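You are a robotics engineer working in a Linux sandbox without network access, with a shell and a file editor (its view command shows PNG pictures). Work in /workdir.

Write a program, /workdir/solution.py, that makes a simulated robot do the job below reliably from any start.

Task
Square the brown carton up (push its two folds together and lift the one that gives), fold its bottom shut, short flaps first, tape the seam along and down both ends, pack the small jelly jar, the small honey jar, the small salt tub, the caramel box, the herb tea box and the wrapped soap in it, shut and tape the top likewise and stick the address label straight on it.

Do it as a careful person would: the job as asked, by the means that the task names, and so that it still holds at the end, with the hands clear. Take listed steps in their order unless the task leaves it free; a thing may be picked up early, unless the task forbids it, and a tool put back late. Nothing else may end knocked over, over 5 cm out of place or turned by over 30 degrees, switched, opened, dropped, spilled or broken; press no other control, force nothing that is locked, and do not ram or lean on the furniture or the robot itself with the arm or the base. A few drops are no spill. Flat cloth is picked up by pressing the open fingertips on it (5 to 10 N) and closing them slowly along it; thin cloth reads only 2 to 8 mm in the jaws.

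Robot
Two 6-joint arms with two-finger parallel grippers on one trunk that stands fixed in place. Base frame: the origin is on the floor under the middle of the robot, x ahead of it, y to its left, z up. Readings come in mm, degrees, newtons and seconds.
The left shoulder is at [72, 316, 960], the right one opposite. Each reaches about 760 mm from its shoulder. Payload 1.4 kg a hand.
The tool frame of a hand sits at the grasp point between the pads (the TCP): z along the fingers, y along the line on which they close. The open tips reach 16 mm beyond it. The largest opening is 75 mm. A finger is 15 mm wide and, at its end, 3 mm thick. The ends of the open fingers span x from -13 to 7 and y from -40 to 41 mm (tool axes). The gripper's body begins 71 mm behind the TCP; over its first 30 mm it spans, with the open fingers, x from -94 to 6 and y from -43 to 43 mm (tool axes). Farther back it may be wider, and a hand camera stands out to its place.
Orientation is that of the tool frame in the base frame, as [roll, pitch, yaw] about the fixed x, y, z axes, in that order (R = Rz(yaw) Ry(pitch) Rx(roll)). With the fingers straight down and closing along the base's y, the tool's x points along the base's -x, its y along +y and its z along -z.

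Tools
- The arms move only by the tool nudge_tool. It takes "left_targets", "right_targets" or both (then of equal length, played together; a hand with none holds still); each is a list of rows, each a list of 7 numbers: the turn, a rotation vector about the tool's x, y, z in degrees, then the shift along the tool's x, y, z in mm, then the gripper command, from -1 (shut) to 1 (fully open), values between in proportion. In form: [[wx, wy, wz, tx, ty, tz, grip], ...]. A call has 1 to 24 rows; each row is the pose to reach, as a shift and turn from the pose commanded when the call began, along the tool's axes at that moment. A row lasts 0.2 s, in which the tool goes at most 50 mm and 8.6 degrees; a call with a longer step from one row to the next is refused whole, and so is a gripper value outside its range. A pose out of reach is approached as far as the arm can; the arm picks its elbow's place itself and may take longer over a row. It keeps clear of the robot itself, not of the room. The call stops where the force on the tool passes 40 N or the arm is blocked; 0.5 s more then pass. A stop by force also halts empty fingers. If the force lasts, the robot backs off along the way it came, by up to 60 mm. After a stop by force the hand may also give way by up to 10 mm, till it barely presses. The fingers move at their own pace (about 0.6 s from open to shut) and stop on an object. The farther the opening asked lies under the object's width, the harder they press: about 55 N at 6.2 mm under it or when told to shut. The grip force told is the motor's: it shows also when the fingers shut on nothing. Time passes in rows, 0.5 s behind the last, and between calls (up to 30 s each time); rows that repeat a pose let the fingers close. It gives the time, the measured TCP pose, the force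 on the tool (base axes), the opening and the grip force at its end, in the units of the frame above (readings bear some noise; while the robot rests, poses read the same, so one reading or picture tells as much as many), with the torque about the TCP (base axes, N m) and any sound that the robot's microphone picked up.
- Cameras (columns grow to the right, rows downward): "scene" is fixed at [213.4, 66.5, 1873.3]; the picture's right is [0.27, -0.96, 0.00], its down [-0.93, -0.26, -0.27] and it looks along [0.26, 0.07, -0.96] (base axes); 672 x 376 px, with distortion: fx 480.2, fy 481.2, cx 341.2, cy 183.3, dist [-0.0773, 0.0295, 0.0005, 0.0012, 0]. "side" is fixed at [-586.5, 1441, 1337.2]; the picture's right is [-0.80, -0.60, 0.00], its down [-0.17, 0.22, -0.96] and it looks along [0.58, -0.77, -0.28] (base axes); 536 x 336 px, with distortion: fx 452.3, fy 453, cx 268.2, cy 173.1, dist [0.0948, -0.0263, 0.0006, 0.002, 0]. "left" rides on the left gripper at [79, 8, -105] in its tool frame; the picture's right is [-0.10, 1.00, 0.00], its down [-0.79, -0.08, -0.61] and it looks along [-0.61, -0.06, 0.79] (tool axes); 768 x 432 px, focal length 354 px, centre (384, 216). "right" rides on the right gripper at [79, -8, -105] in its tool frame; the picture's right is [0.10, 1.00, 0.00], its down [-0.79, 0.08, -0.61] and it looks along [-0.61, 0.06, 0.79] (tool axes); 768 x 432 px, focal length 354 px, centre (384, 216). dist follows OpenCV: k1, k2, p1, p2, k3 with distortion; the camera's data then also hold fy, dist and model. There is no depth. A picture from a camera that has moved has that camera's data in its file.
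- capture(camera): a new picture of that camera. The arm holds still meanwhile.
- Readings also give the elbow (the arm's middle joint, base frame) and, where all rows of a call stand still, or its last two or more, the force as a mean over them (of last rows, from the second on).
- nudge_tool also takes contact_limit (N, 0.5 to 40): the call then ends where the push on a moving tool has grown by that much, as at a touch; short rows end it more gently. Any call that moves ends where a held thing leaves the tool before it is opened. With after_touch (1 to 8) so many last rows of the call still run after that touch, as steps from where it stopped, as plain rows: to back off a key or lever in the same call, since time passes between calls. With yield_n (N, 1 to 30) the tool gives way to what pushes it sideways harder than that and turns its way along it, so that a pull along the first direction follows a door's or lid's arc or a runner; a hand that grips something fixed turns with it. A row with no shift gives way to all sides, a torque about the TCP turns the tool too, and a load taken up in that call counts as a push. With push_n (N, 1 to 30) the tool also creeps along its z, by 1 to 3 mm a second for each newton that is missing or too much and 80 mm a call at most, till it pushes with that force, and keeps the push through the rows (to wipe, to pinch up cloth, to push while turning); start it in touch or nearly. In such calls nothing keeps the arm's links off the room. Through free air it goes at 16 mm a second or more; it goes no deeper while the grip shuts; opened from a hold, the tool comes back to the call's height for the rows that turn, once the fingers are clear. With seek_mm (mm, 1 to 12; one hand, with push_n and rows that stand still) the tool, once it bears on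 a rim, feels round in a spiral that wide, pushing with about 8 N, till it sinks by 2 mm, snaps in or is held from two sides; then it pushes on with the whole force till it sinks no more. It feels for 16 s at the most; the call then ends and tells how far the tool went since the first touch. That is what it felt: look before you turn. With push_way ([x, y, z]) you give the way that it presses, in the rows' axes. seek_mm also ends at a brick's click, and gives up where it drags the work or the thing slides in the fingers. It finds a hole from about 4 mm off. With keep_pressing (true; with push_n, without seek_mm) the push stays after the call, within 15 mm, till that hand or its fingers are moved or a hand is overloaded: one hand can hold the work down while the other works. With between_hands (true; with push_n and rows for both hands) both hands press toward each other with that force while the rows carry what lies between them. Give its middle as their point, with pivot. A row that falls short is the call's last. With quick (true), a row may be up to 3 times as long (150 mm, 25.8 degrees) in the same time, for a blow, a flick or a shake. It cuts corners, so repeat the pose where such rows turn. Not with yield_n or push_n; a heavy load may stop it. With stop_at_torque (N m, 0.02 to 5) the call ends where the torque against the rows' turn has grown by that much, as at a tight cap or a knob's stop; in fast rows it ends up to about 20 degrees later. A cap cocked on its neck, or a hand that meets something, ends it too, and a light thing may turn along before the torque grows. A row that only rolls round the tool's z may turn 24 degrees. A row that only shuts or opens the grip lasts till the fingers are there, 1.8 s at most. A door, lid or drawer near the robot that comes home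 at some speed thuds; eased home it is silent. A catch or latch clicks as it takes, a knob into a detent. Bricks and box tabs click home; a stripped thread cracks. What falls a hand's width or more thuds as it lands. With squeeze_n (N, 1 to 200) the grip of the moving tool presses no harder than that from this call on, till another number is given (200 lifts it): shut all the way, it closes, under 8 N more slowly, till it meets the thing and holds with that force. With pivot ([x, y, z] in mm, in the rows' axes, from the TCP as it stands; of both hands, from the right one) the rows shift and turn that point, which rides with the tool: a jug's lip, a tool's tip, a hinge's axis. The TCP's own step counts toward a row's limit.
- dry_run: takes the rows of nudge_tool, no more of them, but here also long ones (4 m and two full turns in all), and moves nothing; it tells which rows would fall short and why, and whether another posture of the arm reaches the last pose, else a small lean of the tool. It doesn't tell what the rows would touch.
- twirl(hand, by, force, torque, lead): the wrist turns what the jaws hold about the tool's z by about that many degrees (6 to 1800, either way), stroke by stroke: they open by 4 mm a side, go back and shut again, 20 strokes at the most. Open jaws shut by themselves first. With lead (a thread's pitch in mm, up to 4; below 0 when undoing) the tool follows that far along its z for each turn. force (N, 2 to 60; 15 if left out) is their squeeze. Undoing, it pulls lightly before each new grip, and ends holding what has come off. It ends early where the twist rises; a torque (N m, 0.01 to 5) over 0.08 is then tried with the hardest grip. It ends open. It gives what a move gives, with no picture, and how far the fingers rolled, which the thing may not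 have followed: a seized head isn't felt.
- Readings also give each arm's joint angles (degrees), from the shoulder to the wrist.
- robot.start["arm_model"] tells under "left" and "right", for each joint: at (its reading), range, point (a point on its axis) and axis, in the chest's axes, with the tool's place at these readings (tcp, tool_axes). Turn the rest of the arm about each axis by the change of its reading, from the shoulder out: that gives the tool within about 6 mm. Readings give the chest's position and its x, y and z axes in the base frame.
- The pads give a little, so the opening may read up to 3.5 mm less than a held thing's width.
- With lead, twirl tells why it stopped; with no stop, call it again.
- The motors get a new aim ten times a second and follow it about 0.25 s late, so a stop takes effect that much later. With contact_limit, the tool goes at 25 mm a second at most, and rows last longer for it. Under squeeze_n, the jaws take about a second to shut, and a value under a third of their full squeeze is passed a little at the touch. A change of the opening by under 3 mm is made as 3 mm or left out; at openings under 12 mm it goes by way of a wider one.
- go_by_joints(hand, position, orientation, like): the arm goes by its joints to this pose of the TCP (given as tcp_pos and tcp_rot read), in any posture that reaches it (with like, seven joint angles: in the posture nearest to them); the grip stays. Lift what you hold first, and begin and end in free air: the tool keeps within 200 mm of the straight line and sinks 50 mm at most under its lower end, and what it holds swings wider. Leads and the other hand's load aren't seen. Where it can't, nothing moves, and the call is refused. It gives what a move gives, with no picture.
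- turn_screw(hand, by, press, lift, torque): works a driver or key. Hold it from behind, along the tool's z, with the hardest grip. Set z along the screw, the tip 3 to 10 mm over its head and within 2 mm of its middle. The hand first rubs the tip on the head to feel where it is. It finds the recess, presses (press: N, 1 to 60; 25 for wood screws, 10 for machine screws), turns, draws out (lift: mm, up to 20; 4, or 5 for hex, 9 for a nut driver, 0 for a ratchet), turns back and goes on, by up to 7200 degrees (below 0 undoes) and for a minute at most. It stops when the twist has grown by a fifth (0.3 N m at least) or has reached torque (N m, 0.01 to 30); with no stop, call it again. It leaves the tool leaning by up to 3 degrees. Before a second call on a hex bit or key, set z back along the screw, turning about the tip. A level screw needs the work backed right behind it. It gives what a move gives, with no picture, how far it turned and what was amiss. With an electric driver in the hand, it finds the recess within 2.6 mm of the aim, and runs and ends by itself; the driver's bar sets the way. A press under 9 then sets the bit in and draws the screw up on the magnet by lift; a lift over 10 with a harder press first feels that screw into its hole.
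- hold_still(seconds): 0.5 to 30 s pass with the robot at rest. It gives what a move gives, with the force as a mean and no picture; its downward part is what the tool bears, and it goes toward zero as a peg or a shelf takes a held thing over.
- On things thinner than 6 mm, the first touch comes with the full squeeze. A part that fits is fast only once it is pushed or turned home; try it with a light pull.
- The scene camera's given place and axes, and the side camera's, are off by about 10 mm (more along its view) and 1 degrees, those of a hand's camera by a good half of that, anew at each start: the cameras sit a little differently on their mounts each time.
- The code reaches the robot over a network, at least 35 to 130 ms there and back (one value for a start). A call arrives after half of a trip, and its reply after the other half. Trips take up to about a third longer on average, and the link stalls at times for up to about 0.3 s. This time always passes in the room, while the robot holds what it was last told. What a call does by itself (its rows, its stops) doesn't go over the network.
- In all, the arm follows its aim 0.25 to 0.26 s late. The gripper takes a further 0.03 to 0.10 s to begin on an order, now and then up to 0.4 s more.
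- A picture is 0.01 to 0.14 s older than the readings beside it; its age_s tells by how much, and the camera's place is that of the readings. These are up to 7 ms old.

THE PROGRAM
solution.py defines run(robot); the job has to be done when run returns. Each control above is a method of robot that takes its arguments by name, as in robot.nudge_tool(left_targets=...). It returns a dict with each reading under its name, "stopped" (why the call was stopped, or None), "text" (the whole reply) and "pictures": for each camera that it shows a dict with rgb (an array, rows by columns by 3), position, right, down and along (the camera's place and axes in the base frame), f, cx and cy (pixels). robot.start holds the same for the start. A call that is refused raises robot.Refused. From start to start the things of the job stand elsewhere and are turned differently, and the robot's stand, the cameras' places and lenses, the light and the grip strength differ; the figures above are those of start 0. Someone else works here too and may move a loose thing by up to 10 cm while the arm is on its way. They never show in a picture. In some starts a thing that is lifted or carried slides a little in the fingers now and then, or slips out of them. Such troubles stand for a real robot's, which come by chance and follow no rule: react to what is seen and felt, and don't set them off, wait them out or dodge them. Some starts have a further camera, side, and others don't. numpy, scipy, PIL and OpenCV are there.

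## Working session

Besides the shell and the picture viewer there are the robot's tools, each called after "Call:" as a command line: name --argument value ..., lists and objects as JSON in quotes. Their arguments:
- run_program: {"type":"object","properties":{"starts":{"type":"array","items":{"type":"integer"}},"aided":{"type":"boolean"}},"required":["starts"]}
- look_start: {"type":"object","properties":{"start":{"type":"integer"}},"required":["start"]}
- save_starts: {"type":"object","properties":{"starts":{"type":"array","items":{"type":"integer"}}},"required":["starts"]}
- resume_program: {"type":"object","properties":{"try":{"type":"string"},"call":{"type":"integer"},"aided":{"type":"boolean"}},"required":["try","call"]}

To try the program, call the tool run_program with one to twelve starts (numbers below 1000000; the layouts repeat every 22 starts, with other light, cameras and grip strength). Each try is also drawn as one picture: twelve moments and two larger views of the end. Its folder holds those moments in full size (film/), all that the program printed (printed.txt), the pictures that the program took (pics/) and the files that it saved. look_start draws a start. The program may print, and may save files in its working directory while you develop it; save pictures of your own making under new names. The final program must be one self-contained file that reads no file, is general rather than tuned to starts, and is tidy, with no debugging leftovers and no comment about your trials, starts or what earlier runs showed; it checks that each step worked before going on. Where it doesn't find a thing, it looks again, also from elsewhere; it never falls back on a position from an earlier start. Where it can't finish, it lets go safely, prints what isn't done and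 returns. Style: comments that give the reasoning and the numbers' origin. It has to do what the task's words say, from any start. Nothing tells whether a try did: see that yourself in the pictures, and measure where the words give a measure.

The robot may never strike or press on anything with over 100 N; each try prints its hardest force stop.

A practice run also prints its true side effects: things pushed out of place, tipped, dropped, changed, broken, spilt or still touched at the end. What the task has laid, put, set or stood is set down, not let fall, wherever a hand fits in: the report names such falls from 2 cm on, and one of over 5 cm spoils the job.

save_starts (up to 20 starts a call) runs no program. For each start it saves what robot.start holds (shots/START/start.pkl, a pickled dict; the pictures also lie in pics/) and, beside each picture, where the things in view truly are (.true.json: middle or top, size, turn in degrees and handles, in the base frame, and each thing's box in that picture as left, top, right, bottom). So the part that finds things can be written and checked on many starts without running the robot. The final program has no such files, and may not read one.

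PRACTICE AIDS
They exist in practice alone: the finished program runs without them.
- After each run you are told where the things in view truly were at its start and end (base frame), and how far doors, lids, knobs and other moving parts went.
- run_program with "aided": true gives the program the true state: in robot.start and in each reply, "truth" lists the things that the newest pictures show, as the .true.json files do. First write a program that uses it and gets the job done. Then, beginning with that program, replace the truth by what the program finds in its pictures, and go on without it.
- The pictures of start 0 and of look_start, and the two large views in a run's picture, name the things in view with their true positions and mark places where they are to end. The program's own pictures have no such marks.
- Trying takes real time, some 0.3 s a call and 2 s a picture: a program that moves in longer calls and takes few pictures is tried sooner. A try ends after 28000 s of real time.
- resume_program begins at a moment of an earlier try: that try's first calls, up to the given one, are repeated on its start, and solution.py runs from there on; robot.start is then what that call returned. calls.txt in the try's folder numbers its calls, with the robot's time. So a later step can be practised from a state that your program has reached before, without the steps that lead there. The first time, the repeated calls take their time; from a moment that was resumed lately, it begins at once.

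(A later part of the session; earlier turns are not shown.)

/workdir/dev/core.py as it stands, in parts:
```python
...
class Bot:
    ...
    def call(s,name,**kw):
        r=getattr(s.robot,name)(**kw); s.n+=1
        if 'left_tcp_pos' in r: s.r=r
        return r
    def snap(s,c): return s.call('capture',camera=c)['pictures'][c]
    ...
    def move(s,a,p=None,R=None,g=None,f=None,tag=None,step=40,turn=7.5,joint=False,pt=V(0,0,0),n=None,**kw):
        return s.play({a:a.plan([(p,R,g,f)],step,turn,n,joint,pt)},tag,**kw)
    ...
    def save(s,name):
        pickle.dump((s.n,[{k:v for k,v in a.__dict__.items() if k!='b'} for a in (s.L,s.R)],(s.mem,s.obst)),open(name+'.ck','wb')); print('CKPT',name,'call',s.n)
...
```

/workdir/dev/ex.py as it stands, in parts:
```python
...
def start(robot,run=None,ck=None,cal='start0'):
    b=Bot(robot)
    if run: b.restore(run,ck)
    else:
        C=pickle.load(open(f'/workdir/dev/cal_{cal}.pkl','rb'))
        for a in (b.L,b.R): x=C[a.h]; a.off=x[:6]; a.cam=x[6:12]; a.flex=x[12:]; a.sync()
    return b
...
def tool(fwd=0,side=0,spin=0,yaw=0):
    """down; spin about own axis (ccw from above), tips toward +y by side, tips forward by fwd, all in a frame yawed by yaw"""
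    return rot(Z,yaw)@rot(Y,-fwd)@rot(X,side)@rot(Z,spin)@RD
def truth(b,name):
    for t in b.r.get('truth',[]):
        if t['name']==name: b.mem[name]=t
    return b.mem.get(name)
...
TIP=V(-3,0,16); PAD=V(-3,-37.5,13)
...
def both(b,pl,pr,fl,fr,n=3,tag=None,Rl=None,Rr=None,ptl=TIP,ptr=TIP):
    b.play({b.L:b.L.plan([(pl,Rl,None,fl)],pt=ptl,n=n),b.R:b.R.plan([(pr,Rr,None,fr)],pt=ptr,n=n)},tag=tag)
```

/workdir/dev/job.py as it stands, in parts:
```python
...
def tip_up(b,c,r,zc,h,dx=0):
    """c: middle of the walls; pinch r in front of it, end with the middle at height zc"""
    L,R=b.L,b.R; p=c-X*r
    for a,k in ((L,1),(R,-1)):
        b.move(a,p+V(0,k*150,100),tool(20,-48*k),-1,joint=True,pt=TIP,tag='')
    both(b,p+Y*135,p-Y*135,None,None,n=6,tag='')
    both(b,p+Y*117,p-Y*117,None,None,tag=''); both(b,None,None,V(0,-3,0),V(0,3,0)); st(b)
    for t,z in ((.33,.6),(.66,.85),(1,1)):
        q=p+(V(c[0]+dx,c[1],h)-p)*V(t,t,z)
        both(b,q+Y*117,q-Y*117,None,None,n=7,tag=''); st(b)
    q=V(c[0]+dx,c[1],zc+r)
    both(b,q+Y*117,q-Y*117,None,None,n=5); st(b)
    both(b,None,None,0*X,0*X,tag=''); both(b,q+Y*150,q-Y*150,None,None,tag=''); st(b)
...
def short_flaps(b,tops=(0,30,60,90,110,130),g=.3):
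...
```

Call:
run_program --starts '[17]' --aided true

```text
start 17: the program ran to its end; ended at 129 s after 89 calls; force stops 0; side effects: none; picture: runs/023_start17/film.png
truly, at the start (base frame, mm): brown carton middle [485.0, 75.0, 722.0], turned -90.0 degrees; small jelly jar middle [433.0, 266.0, 751.0], turned -35.0 degrees; brown carton inside top [440.0, 75.0, 798.0], turned -90.0 degrees; small honey jar middle [507.0, 452.0, 751.0], turned -70.0 degrees; small salt tub middle [341.0, 399.0, 750.0], turned 109.0 degrees; caramel box middle [333.0, -496.0, 750.0], turned 93.0 degrees; herb tea box middle [327.0, -334.0, 752.0], turned -88.0 degrees; wrapped soap middle [347.0, -421.0, 737.0], turned 63.0 degrees; address label middle [555.0, 335.0, 795.0], turned -90.0 degrees; brown carton back bottom flap middle [396.0, -75.0, 731.0], turned to 0.0 degrees (shut 90.0, open 0.0); brown carton left bottom flap middle [400.0, 110.0, 728.0], turned to 0.0 degrees (shut 90.0, open 0.0); brown carton front bottom flap middle [396.0, 75.0, 722.0], turned to 0.0 degrees (shut 90.0, open 0.0); brown carton back wall middle [485.0, -75.0, 731.0], turned to 178.0 degrees (shut 90.0, open 0.0); brown carton left wall middle [485.0, 110.0, 728.0], turned to 2.0 degrees (shut 90.0, open 0.0); label feeder middle [581.0, 335.0, 757.0], turned -90.0 degrees; brown carton back top flap middle [574.0, -75.0, 731.0], turned to 0.0 degrees (shut 90.0, open 0.0)
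truly, at the end (base frame, mm): brown carton middle [470.0, 131.0, 722.0], turned -88.0 degrees; small jelly jar middle [335.0, 551.0, 751.0], turned -34.0 degrees; brown carton inside top [425.0, 129.0, 798.0], turned -88.0 degrees; small honey jar middle [507.0, 452.0, 751.0], turned -70.0 degrees; small salt tub middle [341.0, 399.0, 750.0], turned 109.0 degrees; caramel box middle [333.0, -496.0, 750.0], turned 93.0 degrees; herb tea box middle [327.0, -334.0, 752.0], turned -88.0 degrees; wrapped soap middle [347.0, -421.0, 737.0], turned 63.0 degrees; address label middle [555.0, 335.0, 795.0], turned -90.0 degrees; brown carton back wall middle [473.0, 35.0, 841.0], turned to 129.8 degrees (shut 90.0, open 0.0); brown carton back top flap middle [562.0, 37.0, 841.0], turned to -0.0 degrees (shut 90.0, open 0.0); brown carton back bottom flap middle [384.0, 32.0, 841.0], turned to 0.0 degrees (shut 90.0, open 0.0); brown carton left wall middle [468.0, 194.0, 783.0], turned to 50.2 degrees (shut 90.0, open 0.0); brown carton right wall middle [475.0, -29.0, 780.0], turned to 50.2 degrees (shut 90.0, open 0.0); brown carton left top flap middle [553.0, 197.0, 783.0], turned to -0.0 degrees (shut 90.0, open 0.0); brown carton right bottom flap middle [390.0, -31.0, 780.0], turned to 0.0 degrees (shut 90.0, open 0.0)
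truly, parts that move: brown carton back bottom flap turns from 90 (shut) to 0 (open) degrees: 0 at the start, 0 to 0 on the way, 0 at the end; brown carton left bottom flap turns from 90 (shut) to 0 (open) degrees: 0 at the start, 0 to 0 on the way, -0 at the end; brown carton front bottom flap turns from 90 (shut) to 0 (open) degrees: 0 at the start, 0 to 0.5 on the way, 0.5 at the end; brown carton back wall turns from 90 (shut) to 0 (open) degrees: 178 at the start, 45 to 178 on the way, 129.8 at the end; brown carton left wall turns from 90 (shut) to 0 (open) degrees: 2 at the start, 2 to 135 on the way, 50.2 at the end; brown carton back top flap turns from 90 (shut) to 0 (open) degrees: 0 at the start, 0 to 0 on the way, -0 at the end; brown carton left top flap turns from 90 (shut) to 0 (open) degrees: 0 at the start, 0 to 0 on the way, -0 at the end; brown carton front top flap turns from 90 (shut) to 0 (open) degrees: 0 at the start, 0 to 0.2 on the way, 0.2 at the end
 c [475, 22, 722] yaw -91.0 tilt 0; cin [430, 23, 798] yaw -91.0 tilt None; lb=-0 rb=0 lt=-0 rt=0 lw=92 rw=92
CKPT square call 54
#59 l p[427 148 807] err[-3 -3 -1] 1deg felt[ 0.1 -2.6 -0.6] gap 0.0
#59 r p[ 427 -103 809] err[-3 4 1] 1deg felt[-0  2.4 -0.6] gap 0.0
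      c [475, 22, 722] yaw -91.0 tilt 0; cin [430, 23, 798] yaw -91.0 tilt None; bb=0 lb=-0 rb=0 lt=-0 rt=0 lw=87 rw=87
      c [476, 22, 722] yaw -90.0 tilt 0; cin [431, 22, 798] yaw -90.0 tilt None; bb=0 lb=-0 rb=0 lt=-0 bw=91 lw=89 rw=89
      c [476, 22, 722] yaw -90.0 tilt 0; cin [431, 22, 798] yaw -90.0 tilt None; bb=0 lb=-0 rb=0 lt=-0 bw=92 lw=88 rw=88
      c [476, 22, 722] yaw -90.0 tilt 0; cin [431, 22, 798] yaw -90.0 tilt None; bb=0 lb=-0 rb=0 lt=-0 bw=92 lw=88 rw=88
#67 l p[435 143 897] err[-4 -8 3] 2deg felt[ 0.3 -1.2 -0.5] gap 0.0
#67 r p[436 -98 899] err[-3 8 5] 2deg felt[ 0.3 0.9 -0.4] gap 0.0
      c [476, 22, 722] yaw -90.0 tilt 0; cin [431, 22, 798] yaw -90.0 tilt None; bb=0 lb=-0 rb=0 lt=-0 bw=92 lw=88 rw=88
      c [476, 22, 722] yaw -90.0 tilt 0; cin [431, 22, 798] yaw -90.0 tilt None; bb=0 lb=-0 rb=0 lt=-0 bw=92 lw=88 rw=88
CKPT up call 71
[475.5  18.5 799. ] [0. 1. 0.] [ 0.1  1.  -0. ]
      c [476, 22, 722] yaw -90.0 tilt 0; cin [431, 22, 798] yaw -90.0 tilt None; lb=-0 rb=0 lt=-0 rt=0 bw=92 lw=88 rw=88
      c [476, 22, 722] yaw -90.0 tilt 0; cin [431, 22, 798] yaw -90.0 tilt None; bb=0 lb=-0 rb=0 bt=-0 lt=-0 bw=92 lw=88
      c [476, 22, 722] yaw -90.0 tilt 0; cin [431, 22, 798] yaw -90.0 tilt None; bb=0 lb=-0 rb=0 bt=-0 lt=-0 bw=95 lw=85
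#80 l p[477 77 894] err[ 1 -2 31] 3deg felt[ 3.5 -4.2 -12.7] gap 48.5
#80 r p[475 -57 888] err[ -0 -14 24] 2deg felt[ 2.1  5.7 -11.4] gap 48.8
      c [476, 22, 722] yaw -90.0 tilt 0; cin [431, 22, 798] yaw -90.0 tilt None; bb=0 lb=-0 rb=0 bt=-0 lt=-0 bw=100 lw=80
#82 l p[477 66 890] err[ 1 -15 47] 6deg felt[ 5.3 -3.9 -16.8] gap 48.5
#82 r p[475 -70 884] err[ -0 -26 42] 4deg felt[ 4  9.2 -18.8] gap 48.8
      c [476, 22, 722] yaw -90.0 tilt 0; cin [431, 22, 798] yaw -90.0 tilt None; bb=0 lb=-0 rb=0 bt=-0 lt=-0 bw=106 lw=74
#84 l p[474 83 822] err[-2 -7 -2] 2deg felt[ 0.7 1.4 -1.8] gap 48.5
#84 r p[467 -61 817] err[-8 -8 -7] 3deg felt[ 0.9 1.3 -0 ] gap 48.8
      c [470, 129, 722] yaw -88.0 tilt 0; cin [425, 128, 798] yaw -88.0 tilt None; bb=0 rb=0 bt=-0 ft=0 lt=-0 bw=151 lw=29
CKPT short call 86
      c [470, 131, 722] yaw -88.0 tilt 0; cin [425, 129, 798] yaw -88.0 tilt None; bb=0 lb=-0 bt=-0 lt=-0 rt=0 bw=130 lw=50
CKPT rel call 89
```

```bash
cd /workdir; head -22 runs/023*/printed.txt | tail -16| cut -c1-150
```

```text
      c [474, 16, 722] yaw -92.0 tilt 0; cin [429, 18, 798] yaw -92.0 tilt None; fb=0 lb=-0 ft=0 lt=-0 bw=137 lw=43 rw=43
      c [473, 9, 723] yaw -91.0 tilt 1; cin [429, 9, 800] yaw -91.0 tilt None; bb=-0 lb=-0 rb=0 bt=-0 lt=-0 bw=80 lw=100
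#50 r p[465  2 830] err[ -5 -15 -10] 4deg felt[ 1  3.7 -9.6] gap 74.6
      c [474, 16, 726] yaw -91.0 tilt 2; cin [429, 14, 803] yaw -91.0 tilt None; lb=-0 rb=0 lt=-0 rt=0 bw=45 lw=135 rw=135
      c [475, 22, 722] yaw -91.0 tilt 0; cin [430, 23, 798] yaw -91.0 tilt None; lb=-0 rb=0 lt=-0 rt=0 lw=92 rw=92
CKPT square call 54
#59 l p[427 148 807] err[-3 -3 -1] 1deg felt[ 0.1 -2.6 -0.6] gap 0.0
#59 r p[ 427 -103 809] err[-3 4 1] 1deg felt[-0  2.4 -0.6] gap 0.0
      c [475, 22, 722] yaw -91.0 tilt 0; cin [430, 23, 798] yaw -91.0 tilt None; bb=0 lb=-0 rb=0 lt=-0 rt=0 lw=87 rw=87
      c [476, 22, 722] yaw -90.0 tilt 0; cin [431, 22, 798] yaw -90.0 tilt None; bb=0 lb=-0 rb=0 lt=-0 bw=91 lw=89 rw=89
      c [476, 22, 722] yaw -90.0 tilt 0; cin [431, 22, 798] yaw -90.0 tilt None; bb=0 lb=-0 rb=0 lt=-0 bw=92 lw=88 rw=88
      c [476, 22, 722] yaw -90.0 tilt 0; cin [431, 22, 798] yaw -90.0 tilt None; bb=0 lb=-0 rb=0 lt=-0 bw=92 lw=88 rw=88
#67 l p[435 143 897] err[-4 -8 3] 2deg felt[ 0.3 -1.2 -0.5] gap 0.0
#67 r p[436 -98 899] err[-3 8 5] 2deg felt[ 0.3 0.9 -0.4] gap 0.0
      c [476, 22, 722] yaw -90.0 tilt 0; cin [431, 22, 798] yaw -90.0 tilt None; bb=0 lb=-0 rb=0 lt=-0 bw=92 lw=88 rw=88
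      c [476, 22, 722] yaw -90.0 tilt 0; cin [431, 22, 798] yaw -90.0 tilt None; bb=0 lb=-0 rb=0 lt=-0 bw=92 lw=88 rw=88
```

```bash
cd /workdir; sed -i 's/V(0,-3,0),V(0,3,0)); st(b)/V(0,-5.5,0),V(0,5.5,0)); st(b)/' dev/job.py; cat > solution.py <<'E'
import sys; sys.path.insert(0,'/workdir/dev')
from job import *
def run(robot):
    b=start(robot,'023_start17','square'); L,R=b.L,b.R
    c=V(*truth(b,'brown carton')['centre'])+Z*77
    tip_up(b,c,38,847,915,-30); b.save('up')
    if truth(b,'brown carton')['tilt']<80: return
    short_flaps(b); b.save('rel')
E
```

```text
(no output)
```

Call:
resume_program --try "runs/023_start17" --call 54 --aided true

```text
start 17: the program ran to its end; ended at 112 s after 17 calls; force stops 0; side effects: none; picture: runs/024_start17/film.png
truly, at the start (base frame, mm): brown carton middle [485.0, 75.0, 722.0], turned -90.0 degrees; small jelly jar middle [433.0, 266.0, 751.0], turned -35.0 degrees; brown carton inside top [440.0, 75.0, 798.0], turned -90.0 degrees; small honey jar middle [507.0, 452.0, 751.0], turned -70.0 degrees; small salt tub middle [341.0, 399.0, 750.0], turned 109.0 degrees; caramel box middle [333.0, -496.0, 750.0], turned 93.0 degrees; herb tea box middle [327.0, -334.0, 752.0], turned -88.0 degrees; wrapped soap middle [347.0, -421.0, 737.0], turned 63.0 degrees; address label middle [555.0, 335.0, 795.0], turned -90.0 degrees; brown carton back bottom flap middle [396.0, -75.0, 731.0], turned to 0.0 degrees (shut 90.0, open 0.0); brown carton left bottom flap middle [400.0, 110.0, 728.0], turned to 0.0 degrees (shut 90.0, open 0.0); brown carton front bottom flap middle [396.0, 75.0, 722.0], turned to 0.0 degrees (shut 90.0, open 0.0); brown carton back wall middle [485.0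, -75.0, 731.0], turned to 178.0 degrees (shut 90.0, open 0.0); brown carton left wall middle [485.0, 110.0, 728.0], turned to 2.0 degrees (shut 90.0, open 0.0); label feeder middle [581.0, 335.0, 757.0], turned -90.0 degrees; brown carton back top flap middle [574.0, -75.0, 731.0], turned to 0.0 degrees (shut 90.0, open 0.0)
truly, at the end (base frame, mm): brown carton middle [466.0, 39.0, 722.0], turned -93.0 degrees; small jelly jar middle [335.0, 551.0, 751.0], turned -34.0 degrees; brown carton inside top [421.0, 42.0, 798.0], turned -93.0 degrees; small honey jar middle [507.0, 452.0, 751.0], turned -70.0 degrees; small salt tub middle [341.0, 399.0, 750.0], turned 109.0 degrees; caramel box middle [333.0, -496.0, 750.0], turned 93.0 degrees; herb tea box middle [327.0, -334.0, 752.0], turned -88.0 degrees; wrapped soap middle [347.0, -421.0, 737.0], turned 63.0 degrees; address label middle [555.0, 335.0, 795.0], turned -90.0 degrees; brown carton left wall middle [471.0, 140.0, 798.0], turned to 81.2 degrees (shut 90.0, open 0.0); brown carton left bottom flap middle [386.0, 144.0, 798.0], turned to -0.0 degrees (shut 90.0, open 0.0); brown carton right wall middle [460.0, -84.0, 798.0], turned to 81.2 degrees (shut 90.0, open 0.0); brown carton right bottom flap middle [375.0, -80.0, 797.0], turned to 0.0 degrees (shut 90.0, open 0.0); brown carton left top flap middle [555.0, 136.0, 798.0], turned to -0.0 degrees (shut 90.0, open 0.0); brown carton right top flap middle [545.0, -88.0, 797.0], turned to 0.0 degrees (shut 90.0, open 0.0); brown carton back wall middle [465.0, 17.0, 874.0], turned to 98.8 degrees (shut 90.0, open 0.0)
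truly, parts that move: brown carton back bottom flap turns from 90 (shut) to 0 (open) degrees: 0 at the start, 0 to 0.1 on the way, 0.1 at the end; brown carton left bottom flap turns from 90 (shut) to 0 (open) degrees: 0 at the start, 0 to 0 on the way, -0 at the end; brown carton front bottom flap turns from 90 (shut) to 0 (open) degrees: 0 at the start, 0 to 0.5 on the way, 0.5 at the end; brown carton back wall turns from 90 (shut) to 0 (open) degrees: 178 at the start, 45 to 178 on the way, 98.8 at the end; brown carton left wall turns from 90 (shut) to 0 (open) degrees: 2 at the start, 2 to 135 on the way, 81.2 at the end; brown carton back top flap turns from 90 (shut) to 0 (open) degrees: 0 at the start, 0 to 0 on the way, 0 at the end; brown carton left top flap turns from 90 (shut) to 0 (open) degrees: 0 at the start, 0 to 0 on the way, -0 at the end; brown carton front top flap turns from 90 (shut) to 0 (open) degrees: 0 at the start, 0 to 0.2 on the way, 0.2 at the end
#59 l p[428 146 808] err[-3 -4 -0] 1deg felt[-0 -4.6 -0.3] gap 0.0
#59 r p[ 426 -102 808] err[-5 4 -0] 1deg felt[-0.1 4.5 -0.5] gap 0.0
      c [475, 22, 722] yaw -91.0 tilt 0; cin [430, 23, 799] yaw -91.0 tilt None; bb=0 lb=-0 rb=0 lt=-0 rt=0 lw=86 rw=86
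      c [470, 24, 739] yaw -90.0 tilt 9; cin [426, 36, 814] yaw -90.0 tilt None; bb=0 lb=-0 rb=0 rt=0 bw=102 lw=78 rw=78
      c [466, 39, 722] yaw -93.0 tilt 0; cin [421, 42, 798] yaw -93.0 tilt None; bb=0 lb=-0 rb=0 lt=-0 bw=99 lw=81 rw=81
      c [466, 39, 722] yaw -93.0 tilt 0; cin [421, 42, 798] yaw -93.0 tilt None; bb=0 lb=-0 rb=0 bt=0 lt=-0 bw=99 lw=81
#67 l p[432 135 901] err[ -7 -16  7] 4deg felt[ 0.3 -1.3 -0.6] gap 0.0
#67 r p[432 -91 902] err[-6 16 8] 4deg felt[-0.1 0.5 -0.1] gap 0.0
      c [466, 39, 722] yaw -93.0 tilt 0; cin [421, 42, 798] yaw -93.0 tilt None; bb=0 lb=-0 rb=0 lt=-0 rt=0 bw=99 lw=81
      c [466, 39, 722] yaw -93.0 tilt 0; cin [421, 42, 798] yaw -93.0 tilt None; bb=0 lb=-0 rb=0 lt=-0 rt=0 bw=99 lw=81
CKPT up call 71
```

```bash
cd /workdir; head -9 runs/024*/printed.txt | cut -c1-150
```

```text
#59 l p[428 146 808] err[-3 -4 -0] 1deg felt[-0 -4.6 -0.3] gap 0.0
#59 r p[ 426 -102 808] err[-5 4 -0] 1deg felt[-0.1 4.5 -0.5] gap 0.0
      c [475, 22, 722] yaw -91.0 tilt 0; cin [430, 23, 799] yaw -91.0 tilt None; bb=0 lb=-0 rb=0 lt=-0 rt=0 lw=86 rw=86
      c [470, 24, 739] yaw -90.0 tilt 9; cin [426, 36, 814] yaw -90.0 tilt None; bb=0 lb=-0 rb=0 rt=0 bw=102 lw=78 rw=78
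      c [466, 39, 722] yaw -93.0 tilt 0; cin [421, 42, 798] yaw -93.0 tilt None; bb=0 lb=-0 rb=0 lt=-0 bw=99 lw=81 rw=81
      c [466, 39, 722] yaw -93.0 tilt 0; cin [421, 42, 798] yaw -93.0 tilt None; bb=0 lb=-0 rb=0 bt=0 lt=-0 bw=99 lw=81
#67 l p[432 135 901] err[ -7 -16  7] 4deg felt[ 0.3 -1.3 -0.6] gap 0.0
#67 r p[432 -91 902] err[-6 16 8] 4deg felt[-0.1 0.5 -0.1] gap 0.0
      c [466, 39, 722] yaw -93.0 tilt 0; cin [421, 42, 798] yaw -93.0 tilt None; bb=0 lb=-0 rb=0 lt=-0 rt=0 bw=99 lw=81
```

```bash
cd /workdir; cat > solution.py <<'E'
import sys; sys.path.insert(0,'/workdir/dev')
from job import *
def run(robot):
    b=start(robot,'023_start17','square'); L,R=b.L,b.R
    c=V(*truth(b,'brown carton')['centre'])+Z*77; p=c
    for a,k in ((L,1),(R,-1)):
        b.move(a,p+V(0,k*150,100),tool(20,-48*k),-1,joint=True,pt=TIP,tag='')
    for ln,f in ((48,4),(48,6),(48,9),(38,4),(38,6),(60,4),(60,6)):
        both(b,p+Y*135,p-Y*135,0*X,0*X,n=6,tag='',Rl=tool(20,-ln),Rr=tool(20,ln))
        both(b,p+Y*117,p-Y*117,None,None,tag=''); both(b,None,None,V(0,-f,0),V(0,f,0),tag='')
        both(b,p+Y*117+Z*30,p-Y*117+Z*30,None,None,n=5,tag=(ln,f)); b.call('hold_still',seconds=2); b.snap('scene')
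        print([(t['name'][13:],t['centre'],t.get('now',t.get('tilt'))) for t in b.r['truth'] if t['name'] in('brown carton','brown carton left wall','brown carton right wall')])
        both(b,p+Y*117,p-Y*117,None,None,tag='')
E
```

```text
(no output)
```

Call:
resume_program --try "runs/023_start17" --call 54 --aided true

```text
start 17: the program crashed; ended at 94 s after 0 calls; force stops 0; side effects: none; picture: runs/025_start17/film.png
truly, at the start (base frame, mm): brown carton middle [485.0, 75.0, 722.0], turned -90.0 degrees; small jelly jar middle [433.0, 266.0, 751.0], turned -35.0 degrees; brown carton inside top [440.0, 75.0, 798.0], turned -90.0 degrees; small honey jar middle [507.0, 452.0, 751.0], turned -70.0 degrees; small salt tub middle [341.0, 399.0, 750.0], turned 109.0 degrees; caramel box middle [333.0, -496.0, 750.0], turned 93.0 degrees; herb tea box middle [327.0, -334.0, 752.0], turned -88.0 degrees; wrapped soap middle [347.0, -421.0, 737.0], turned 63.0 degrees; address label middle [555.0, 335.0, 795.0], turned -90.0 degrees; brown carton back bottom flap middle [396.0, -75.0, 731.0], turned to 0.0 degrees (shut 90.0, open 0.0); brown carton left bottom flap middle [400.0, 110.0, 728.0], turned to 0.0 degrees (shut 90.0, open 0.0); brown carton front bottom flap middle [396.0, 75.0, 722.0], turned to 0.0 degrees (shut 90.0, open 0.0); brown carton back wall middle [485.0, -75.0, 731.0], turned to 178.0 degrees (shut 90.0, open 0.0); brown carton left wall middle [485.0, 110.0, 728.0], turned to 2.0 degrees (shut 90.0, open 0.0); label feeder middle [581.0, 335.0, 757.0], turned -90.0 degrees; brown carton back top flap middle [574.0, -75.0, 731.0], turned to 0.0 degrees (shut 90.0, open 0.0)
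truly, at the end (base frame, mm): small jelly jar middle [335.0, 551.0, 751.0], turned -34.0 degrees; small honey jar middle [507.0, 452.0, 751.0], turned -70.0 degrees; small salt tub middle [341.0, 399.0, 750.0], turned 109.0 degrees; caramel box middle [333.0, -496.0, 750.0], turned 93.0 degrees; herb tea box middle [327.0, -334.0, 752.0], turned -88.0 degrees; wrapped soap middle [347.0, -421.0, 737.0], turned 63.0 degrees; address label middle [555.0, 335.0, 795.0], turned -90.0 degrees; brown carton left wall middle [477.0, 138.0, 799.0], turned to 92.5 degrees (shut 90.0, open 0.0); brown carton left bottom flap middle [392.0, 139.0, 799.0], turned to -0.0 degrees (shut 90.0, open 0.0); brown carton left top flap middle [562.0, 136.0, 799.0], turned to -0.0 degrees (shut 90.0, open 0.0); brown carton right wall middle [473.0, -86.0, 799.0], turned to 92.5 degrees (shut 90.0, open 0.0); brown carton right bottom flap middle [388.0, -85.0, 799.0], turned to 0.0 degrees (shut 90.0, open 0.0); label feeder middle [581.0, 335.0, 757.0], turned -90.0 degrees; brown carton right top flap middle [558.0, -87.0, 799.0], turned to 0.0 degrees (shut 90.0, open 0.0); brown carton back wall middle [475.0, 29.0, 875.0], turned to 87.5 degrees (shut 90.0, open 0.0); brown carton back bottom flap middle [386.0, 31.0, 875.0], turned to 0.0 degrees (shut 90.0, open 0.0)
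truly, parts that move: brown carton back bottom flap turns from 90 (shut) to 0 (open) degrees: 0 at the start, 0 to 0 on the way, 0 at the end; brown carton left bottom flap turns from 90 (shut) to 0 (open) degrees: 0 at the start, 0 to 0 on the way, -0 at the end; brown carton front bottom flap turns from 90 (shut) to 0 (open) degrees: 0 at the start, 0 to 0 on the way, 0 at the end; brown carton back wall turns from 90 (shut) to 0 (open) degrees: 178 at the start, 87.5 to 178 on the way, 87.5 at the end; brown carton left wall turns from 90 (shut) to 0 (open) degrees: 2 at the start, 2 to 92.5 on the way, 92.5 at the end; brown carton back top flap turns from 90 (shut) to 0 (open) degrees: 0 at the start, 0 to 0 on the way, 0 at the end; brown carton left top flap turns from 90 (shut) to 0 (open) degrees: -0 at the start, -0 to -0 on the way, -0 at the end; brown carton right wall turns from 90 (shut) to 0 (open) degrees: 92.5 at the start, 92.5 to 92.5 on the way, 92.5 at the end
Traceback (most recent call last):
  File "solution.py", line 5, in run
    c=V(*truth(b,'brown carton')['centre'])+Z*77; p=c
         ~~~~~~~~~~~~~~~~~~~~~~~^^^^^^^^^^
TypeError: 'NoneType' object is not subscriptable
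```

```bash
cd /workdir; cat solution.py; ls dev runs
```

```text
import sys; sys.path.insert(0,'/workdir/dev')
from job import *
def run(robot):
    b=start(robot,'023_start17','square'); L,R=b.L,b.R
    c=V(*truth(b,'brown carton')['centre'])+Z*77; p=c
    for a,k in ((L,1),(R,-1)):
        b.move(a,p+V(0,k*150,100),tool(20,-48*k),-1,joint=True,pt=TIP,tag='')
    for ln,f in ((48,4),(48,6),(48,9),(38,4),(38,6),(60,4),(60,6)):
        both(b,p+Y*135,p-Y*135,0*X,0*X,n=6,tag='',Rl=tool(20,-ln),Rr=tool(20,ln))
        both(b,p+Y*117,p-Y*117,None,None,tag=''); both(b,None,None,V(0,-f,0),V(0,f,0),tag='')
        both(b,p+Y*117+Z*30,p-Y*117+Z*30,None,None,n=5,tag=(ln,f)); b.call('hold_still',seconds=2); b.snap('scene')
        print([(t['name'][13:],t['centre'],t.get('now',t.get('tilt'))) for t in b.r['truth'] if t['name'] in('brown carton','brown carton left wall','brown carton right wall')])
        both(b,p+Y*117,p-Y*117,None,None,tag='')
dev:
__pycache__
cal1.py
cal2.py
cal_start0.pkl
cal_start17.pkl
cam.py
core.py
ex.py
id1.py
id2.py
id3.py
job.py
kin.py
lay.py
lib.py
pnp1.py
s1.py
s2.py
sil.py
vw.py

runs:
003_start0
004_start0
005_start0
006_start0
007_start0
008_start0
009_start0
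009_start17
010_start0
011_start0
012_start17
013_start17
014_start17
015_start17
016_start17
017_start17
018_start17
019_start17
020_start17
021_start17
022_start17
023_start17
024_start17
025_start17
```

```bash
cd /workdir; cat dev/kin.py dev/core.py
```

```text
import numpy as np
from scipy.spatial.transform import Rotation as Rot
np.set_printoptions(precision=1,suppress=True,linewidth=160)
SIDE={'left':-1.0,'right':1.0}
BASE={'left':np.array([60.,300.,960.]),'right':np.array([60.,-300.,960.])}
L0,L1,L2,L3,BEND=20.0,264.0,252.2,74.0,13.77
TOOL=np.array([44.0,0,166.3])
QLO=np.array([-148,-88,2,-88,2,-118.]); QHI=np.array([173,118,175,88,178,118.])
X,Y,Z=np.eye(3)
def V(*a): return np.array(a,float)
def unit(v):
    v=np.asarray(v,float); return v/np.linalg.norm(v)
def rot(axis,deg): return Rot.from_rotvec(unit(axis)*np.radians(deg)).as_matrix()
def cosd(a): return np.cos(np.radians(a))
def sind(a): return np.sin(np.radians(a))
def wrap(a): return (a+180)%360-180
def fk(h,q,links=False):
    s=SIDE[h]; az=s*q[0]
    u=V(cosd(az),sind(az),0); n=V(-sind(az),cosd(az),0)
    d=lambda e: cosd(e)*u+sind(e)*Z
    S=BASE[h]+L0*u; E=S+L1*d(90-q[1]); P=E+L2*d(90-q[1]-q[2]+BEND)
    dd=d(90-q[1]-q[2]-q[3]); W=P+L3*dd
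    R=np.c_[np.cross(n,dd),n,dd]@rot(X,s*(q[4]-90))@rot(Z,s*q[5])
    if links: return S,E,P,W,W+R@TOOL,R
    return W+R@TOOL,R
def ik(h,p,R):
    """returns q, margin (deg; <0 infeasible)"""
    s=SIDE[h]; W=p-R@TOOL; w=W-BASE[h]
    az=np.degrees(np.arctan2(w[1],w[0]))
    u=V(cosd(az),sind(az),0); n=V(-sind(az),cosd(az),0)
    z=R[:,2]; e=np.degrees(np.arctan2(z[2],z@u))
    if e>90: e-=360
    dd=cosd(e)*u+sind(e)*Z
    M=np.c_[np.cross(n,dd),n,dd].T@R
    a5=np.degrees(np.arctan2(-M[1,2],M[2,2])); a6=np.degrees(np.arctan2(-M[0,1],M[0,0]))
    r=w@u-L0-L3*cosd(e); hh=w[2]-L3*sind(e); D=np.hypot(r,hh)
    c=(D*D-L1*L1-L2*L2)/(2*L1*L2)
    over=max(0,D-L1-L2)
    b=np.degrees(np.arccos(np.clip(c,-1,1)))
    e1=np.degrees(np.arctan2(hh,r)+np.arctan2(L2*sind(b),L1+L2*cosd(b)))
    q2=90-e1; q3=b+BEND; q4=wrap(90-q2-q3-e)
    q=V(s*az,q2,q3,q4,90+s*a5,s*a6)
    m=min((q-QLO).min(),(QHI-q).min(),b-12-over)
    return q,m
def frame(z,x=None,y=None):
    z=unit(z)
    if x is not None:
        x=np.asarray(x,float); x=unit(x-z*(x@z)); return np.c_[x,np.cross(z,x),z]
    y=np.asarray(y,float); y=unit(y-z*(y@z)); return np.c_[np.cross(y,z),y,z]
import numpy as np, pickle, os
from kin import *
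KP=V(80,80,80,10,10,10)
LAG=V(.25,.6,.55,.42,.42,.42)
def rv(x): return Rot.from_rotvec(np.radians(x)).as_matrix()
def rotvec(R): return np.degrees(Rot.from_matrix(R).as_rotvec())
def axes(h,q):
    s=SIDE[h]; S,E,P,W,T,R=fk(h,q,True); n=V(-sind(s*q[0]),cosd(s*q[0]),0)
    return np.array([s*Z,n,n,n,s*(R@rot(Z,-s*q[5]))[:,0],s*R[:,2]]),np.array([BASE[h],S,E,P,W,W]),T,R
def jac(h,q,pt):
    A,P,T,R=axes(h,q); return np.cross(A,(T+R@pt-P)/1000)     # 6x3: torque per N
def weight(h,q):
    A,P,T,R=axes(h,q); t=np.zeros(6)
    for m,c,n in ((1.2,(P[1]+P[2])/2,2),(1.0,(P[2]+P[3])/2,3),(.5,(P[3]+P[4])/2,4),(.8,P[4]+R@V(10,0,60),6)):
        t[:n]+=np.cross(A[:n],(c-P[:n])/1000)@V(0,0,-9.81*m)
    return t
def spheres(h,q,gap):
    S,E,P,W,T,R=fk(h,q,True); g=gap/2; o=[]
    for k in (1,-1):
        o+=[(-3,k*(g+2),10,5),(-5,k*(g+4),-3,8),(-8,k*(g+7),-20,12),(-25,k*(g+8),-35,13),(-8,k*(g+12),-47,15),(-42,k*(g+12),-54,15),(-76,k*(g+12),-56,15),(-14,k*25,-72,20),(-74,k*25,-72,20)]
    o+=[(-44,0,-100,32),(-44,0,-135,32),(-44,0,-166,34),(82,-8*SIDE[h],-108,20),(10,0,-135,8),(45,0,-128,8)]
    o=np.array(o,float); x5=(R@rot(Z,-SIDE[h]*q[5]))[:,0]
    c=[W-70*x5,(W+P)/2-30*x5]+[P+(E-P)*t for t in (0,.2,.4,.6,.8,1)]+[E+(S-E)*t for t in (.2,.4,.6)]
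    return np.r_[T+o[:,:3]@R.T,c],np.r_[o[:,3],40,38,38,36,36,36,42,52,42,36,36]
NAMES='tip f1 f2 f3 root root root plate plate'.split()*2+'m6 m6 m6 cam rod rod m5 m5 P fore fore fore fore elbow up up up'.split()
def boxdist(c,box):
    d=abs((c-box[0])@box[2])-box[1]; return np.linalg.norm(np.maximum(d,0),axis=-1)+np.minimum(d.max(-1),0)
class Arm:
    def __init__(s,b,h):
        s.b=b; s.h=h; s.off=np.zeros(6); s.flex=np.zeros(6); s.load=None; s.trim=np.zeros(6); s.lag=np.zeros(6)
        s.cam=np.zeros(6); s.grip=1.0; s.sync()
    def read(s):
        r=s.b.r; return np.array(r[s.h+'_tcp_pos'],float),Rot.from_euler('xyz',r[s.h+'_tcp_rot'],degrees=True).as_matrix()
    def q(s): return ik(s.h,*s.read())[0]
    def sync(s):
        s.qc=s.q(); s.aim=s.pose(); s.push=None; s.trim=np.zeros(6); s.lag=np.zeros(6); s.qc=s.qc+s.ff(s.qc,None)
    def err(s,q): return s.off+s.flex*weight(s.h,q)
    def pose(s):
        q=s.q(); return fk(s.h,q+s.err(q))
    @property
    def p(s): return s.pose()[0]
    @property
    def R(s): return s.pose()[1]
    @property
    def gap(s): return s.b.r[s.h+'_finger_gap']
    def ff(s,q,push):
        t=np.zeros(6)
        if s.load: t+=jac(s.h,q,s.load[1])@V(0,0,s.load[0])
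        if push is not None: t+=jac(s.h,q,push[1])@push[0]
        return np.degrees(t/KP)
    def felt(s,pt=V(0,0,12)):
        """force the hand exerts at tool point pt, from the joints' deflection"""
        q=s.q(); t=np.radians(s.qc-q-s.ff(q,None))*KP; w=1/(np.radians(LAG)*KP)
        return np.linalg.lstsq(jac(s.h,q,pt)*w[:,None],t*w,rcond=None)[0]
    def motor(s,p,R):
        q,m=ik(s.h,p,R); return q-s.err(q-s.off),m
    def plan(s,way,step=40,turn=7.5,n=None,joint=False,pt=V(0,0,0)):
        """way: [(p,R,grip,push)], None = keep; returns rows (q_true-motor, grip, push)"""
        p0,R0=s.aim; g0=s.grip; f0=s.push; out=[]
        for w in way:
            w=list(w)+[None]*(4-len(w))
            R=R0 if w[1] is None else w[1]; p=p0+R0@pt-R@pt if w[0] is None else np.asarray(w[0],float)-R@pt; g=g0 if w[2] is None else w[2]
            f=f0 if w[3] is None else (np.asarray(w[3],float),pt if pt.any() else V(0,0,12))
            v=rotvec(R0.T@R); qa,qb=s.motor(p0,R0)[0],s.motor(p,R)[0]
            k=n or max(1,int(np.ceil(max(np.linalg.norm(p+R@pt-p0-R0@pt)/step,np.linalg.norm(p-p0)/step,np.linalg.norm(v)/turn,abs(qb-qa).max()/turn if joint else 0))))
            for i in range(1,k+1):
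                t=i/k; Ri=R0@rv(v*t)
                q,m=(qa+(qb-qa)*t,s.motor(p,R)[1]) if joint else s.motor((p0+R0@pt)*(1-t)+(p+R@pt)*t-Ri@pt,Ri)
                if m<0 and i==k: print('  LIMIT',s.h,round(m),q)
                fi=None if f is None else ((f[0]*t+(0 if f0 is None else f0[0])*(1-t)),f[1])
                out.append((q,g,fi,(p,R)))
            p0,R0,g0,f0=p,R,g,f
        return out
class Bot:
    def __init__(s,robot):
        s.robot=robot; s.r=robot.start; s.n=0; s.verbose=True
        s.L=Arm(s,'left'); s.R=Arm(s,'right'); s.mem={}; s.obst={'mount':(V(42,0,872),V(123,420,23),np.eye(3))}
    def call(s,name,**kw):
        r=getattr(s.robot,name)(**kw); s.n+=1
        if 'left_tcp_pos' in r: s.r=r
        return r
    def snap(s,c): return s.call('capture',camera=c)['pictures'][c]
    def play(s,plans,tag=None,**kw):
        n=max(map(len,plans.values())); Q={}; worst={}
        for i in range(n):
            B={}
            for a in (s.L,s.R):
                q,g=(plans[a][min(i,len(plans[a])-1)][:2]) if a in plans else (a.q(),a.grip)
                B[a]=c,r=spheres(a.h,q+a.err(q),(g+1)*37.5)
                if a not in plans: continue
                D={k:boxdist(c,v)-r for k,v in s.obst.items()}; D['table']=np.where(np.isin(NAMES,('tip','f1','f2')),99,c[:,2]-r-720)
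                for k,d in D.items():
                    if d.min()<worst.get((a.h,k),(4,))[0]: worst[a.h,k]=(d.min().round(),NAMES[d.argmin()])
            d=np.linalg.norm(B[s.L][0][:,None]-B[s.R][0],axis=-1)-B[s.L][1][:,None]-B[s.R][1]
            if d.min()<worst.get('arms',(10,))[0]: worst['arms']=(d.min().round(),[NAMES[j] for j in np.unravel_index(d.argmin(),d.shape)])
        if worst: print('  CLEAR',s.n,{k:(float(v[0]),v[1]) for k,v in worst.items()})
        for a,P in plans.items():
            P=P+[P[-1]]*(n-len(P)); Q[a]=[]; last=a.motor(*a.aim)[0]
            for q,g,f,_ in P:
                a.lag=np.clip(a.lag+(q-last),-LAG,LAG); last=q
                c=np.clip(q+a.ff(q,f)+a.lag+a.trim,QLO+1.5,QHI-1.5); c[2]=max(c[2],BEND+16)
                Q[a].append((c,g))
            a.aim=P[-1][3]; a.push=P[-1][2]; a.grip=P[-1][1]
        rows={a:[] for a in Q}; prev={a:a.qc for a in Q}
        for i in range(n):
            k=1
            for a in Q:
                (p0,R0),(p1,R1)=fk(a.h,prev[a]),fk(a.h,Q[a][i][0])
                k=max(k,int(np.ceil(max(np.linalg.norm(p1-p0)/46,np.linalg.norm(rotvec(R0.T@R1))/8))))
            for a in Q:
                rows[a]+=[(prev[a]+(Q[a][i][0]-prev[a])*j/k,Q[a][i][1]) for j in range(1,k+1)]; prev[a]=Q[a][i][0]
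        for i in range(0,len(next(iter(rows.values()))),24):
            args={}
            for a,P in rows.items():
                p0,R0=fk(a.h,a.qc); args[a.h+'_targets']=[]
                for q,g in P[i:i+24]:
                    p,R=fk(a.h,q); args[a.h+'_targets'].append([*map(float,rotvec(R0.T@R)),*map(float,R0.T@(p-p0)),float(g)])
                a.qc=q
            r=s.call('nudge_tool',**args,**kw)
            extra=[l for l in r['text'].split('\n') if not l.startswith(('clock','left','right','chest'))]
            if extra: print('  TEXT',extra)
            if r['stopped']:
                for a in rows: a.sync()
                break
        if s.verbose and tag!='': 
            for a in plans: s.show(a,tag or '')
        return r
    def show(s,a,tag=''):
        p,R=a.pose()
        print(f"#{s.n} {tag} {a.h[0]} p{p.round()} err{(p-a.aim[0]).round()} {np.linalg.norm(rotvec(R@a.aim[1].T)):.0f}deg felt{a.felt(a.push[1] if a.push is not None else V(0,0,12))} gap {a.gap}".replace('. ',' ').replace('.]',']').replace('  ',' '))
    def move(s,a,p=None,R=None,g=None,f=None,tag=None,step=40,turn=7.5,joint=False,pt=V(0,0,0),n=None,**kw):
        return s.play({a:a.plan([(p,R,g,f)],step,turn,n,joint,pt)},tag,**kw)
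    def move2(s,L,R,tag=None,step=40,turn=7.5,joint=False,pt=V(0,0,0),**kw):
        n=max(len(s.L.plan([L],step,turn,None,joint,pt)),len(s.R.plan([R],step,turn,None,joint,pt)))
        return s.play({s.L:s.L.plan([L],n=n,joint=joint,pt=pt),s.R:s.R.plan([R],n=n,joint=joint,pt=pt)},tag,**kw)
    def save(s,name):
        pickle.dump((s.n,[{k:v for k,v in a.__dict__.items() if k!='b'} for a in (s.L,s.R)],(s.mem,s.obst)),open(name+'.ck','wb')); print('CKPT',name,'call',s.n)
    def restore(s,run,name):
        s.n,A,(s.mem,s.obst)=pickle.load(open(f'/workdir/runs/{run}/{name}.ck','rb'))
        s.L.__dict__.update(A[0]); s.R.__dict__.update(A[1])
CAM={'left':(V(79,8,-105),unit([-0.61,-0.06,0.79])),'right':(V(79,-8,-105),unit([-0.61,0.06,0.79]))}
from lib import look_pose,look_near,toolR,gunR,ROLLER
def tr(b,*keys):
    o=''
    for t in b.r.get('truth',[]):
        if any(k in t['name'] for k in keys):
            n=t['name'].replace('brown carton','c').replace(' flap','').replace('bottom','B').replace('top','T')
            o+=f" {n} {t['now'] if 'now' in t else [int(v) for v in t.get('centre',t.get('top'))]+[t.get('yaw'),t.get('tilt')]};"
    print('    ',o)
```

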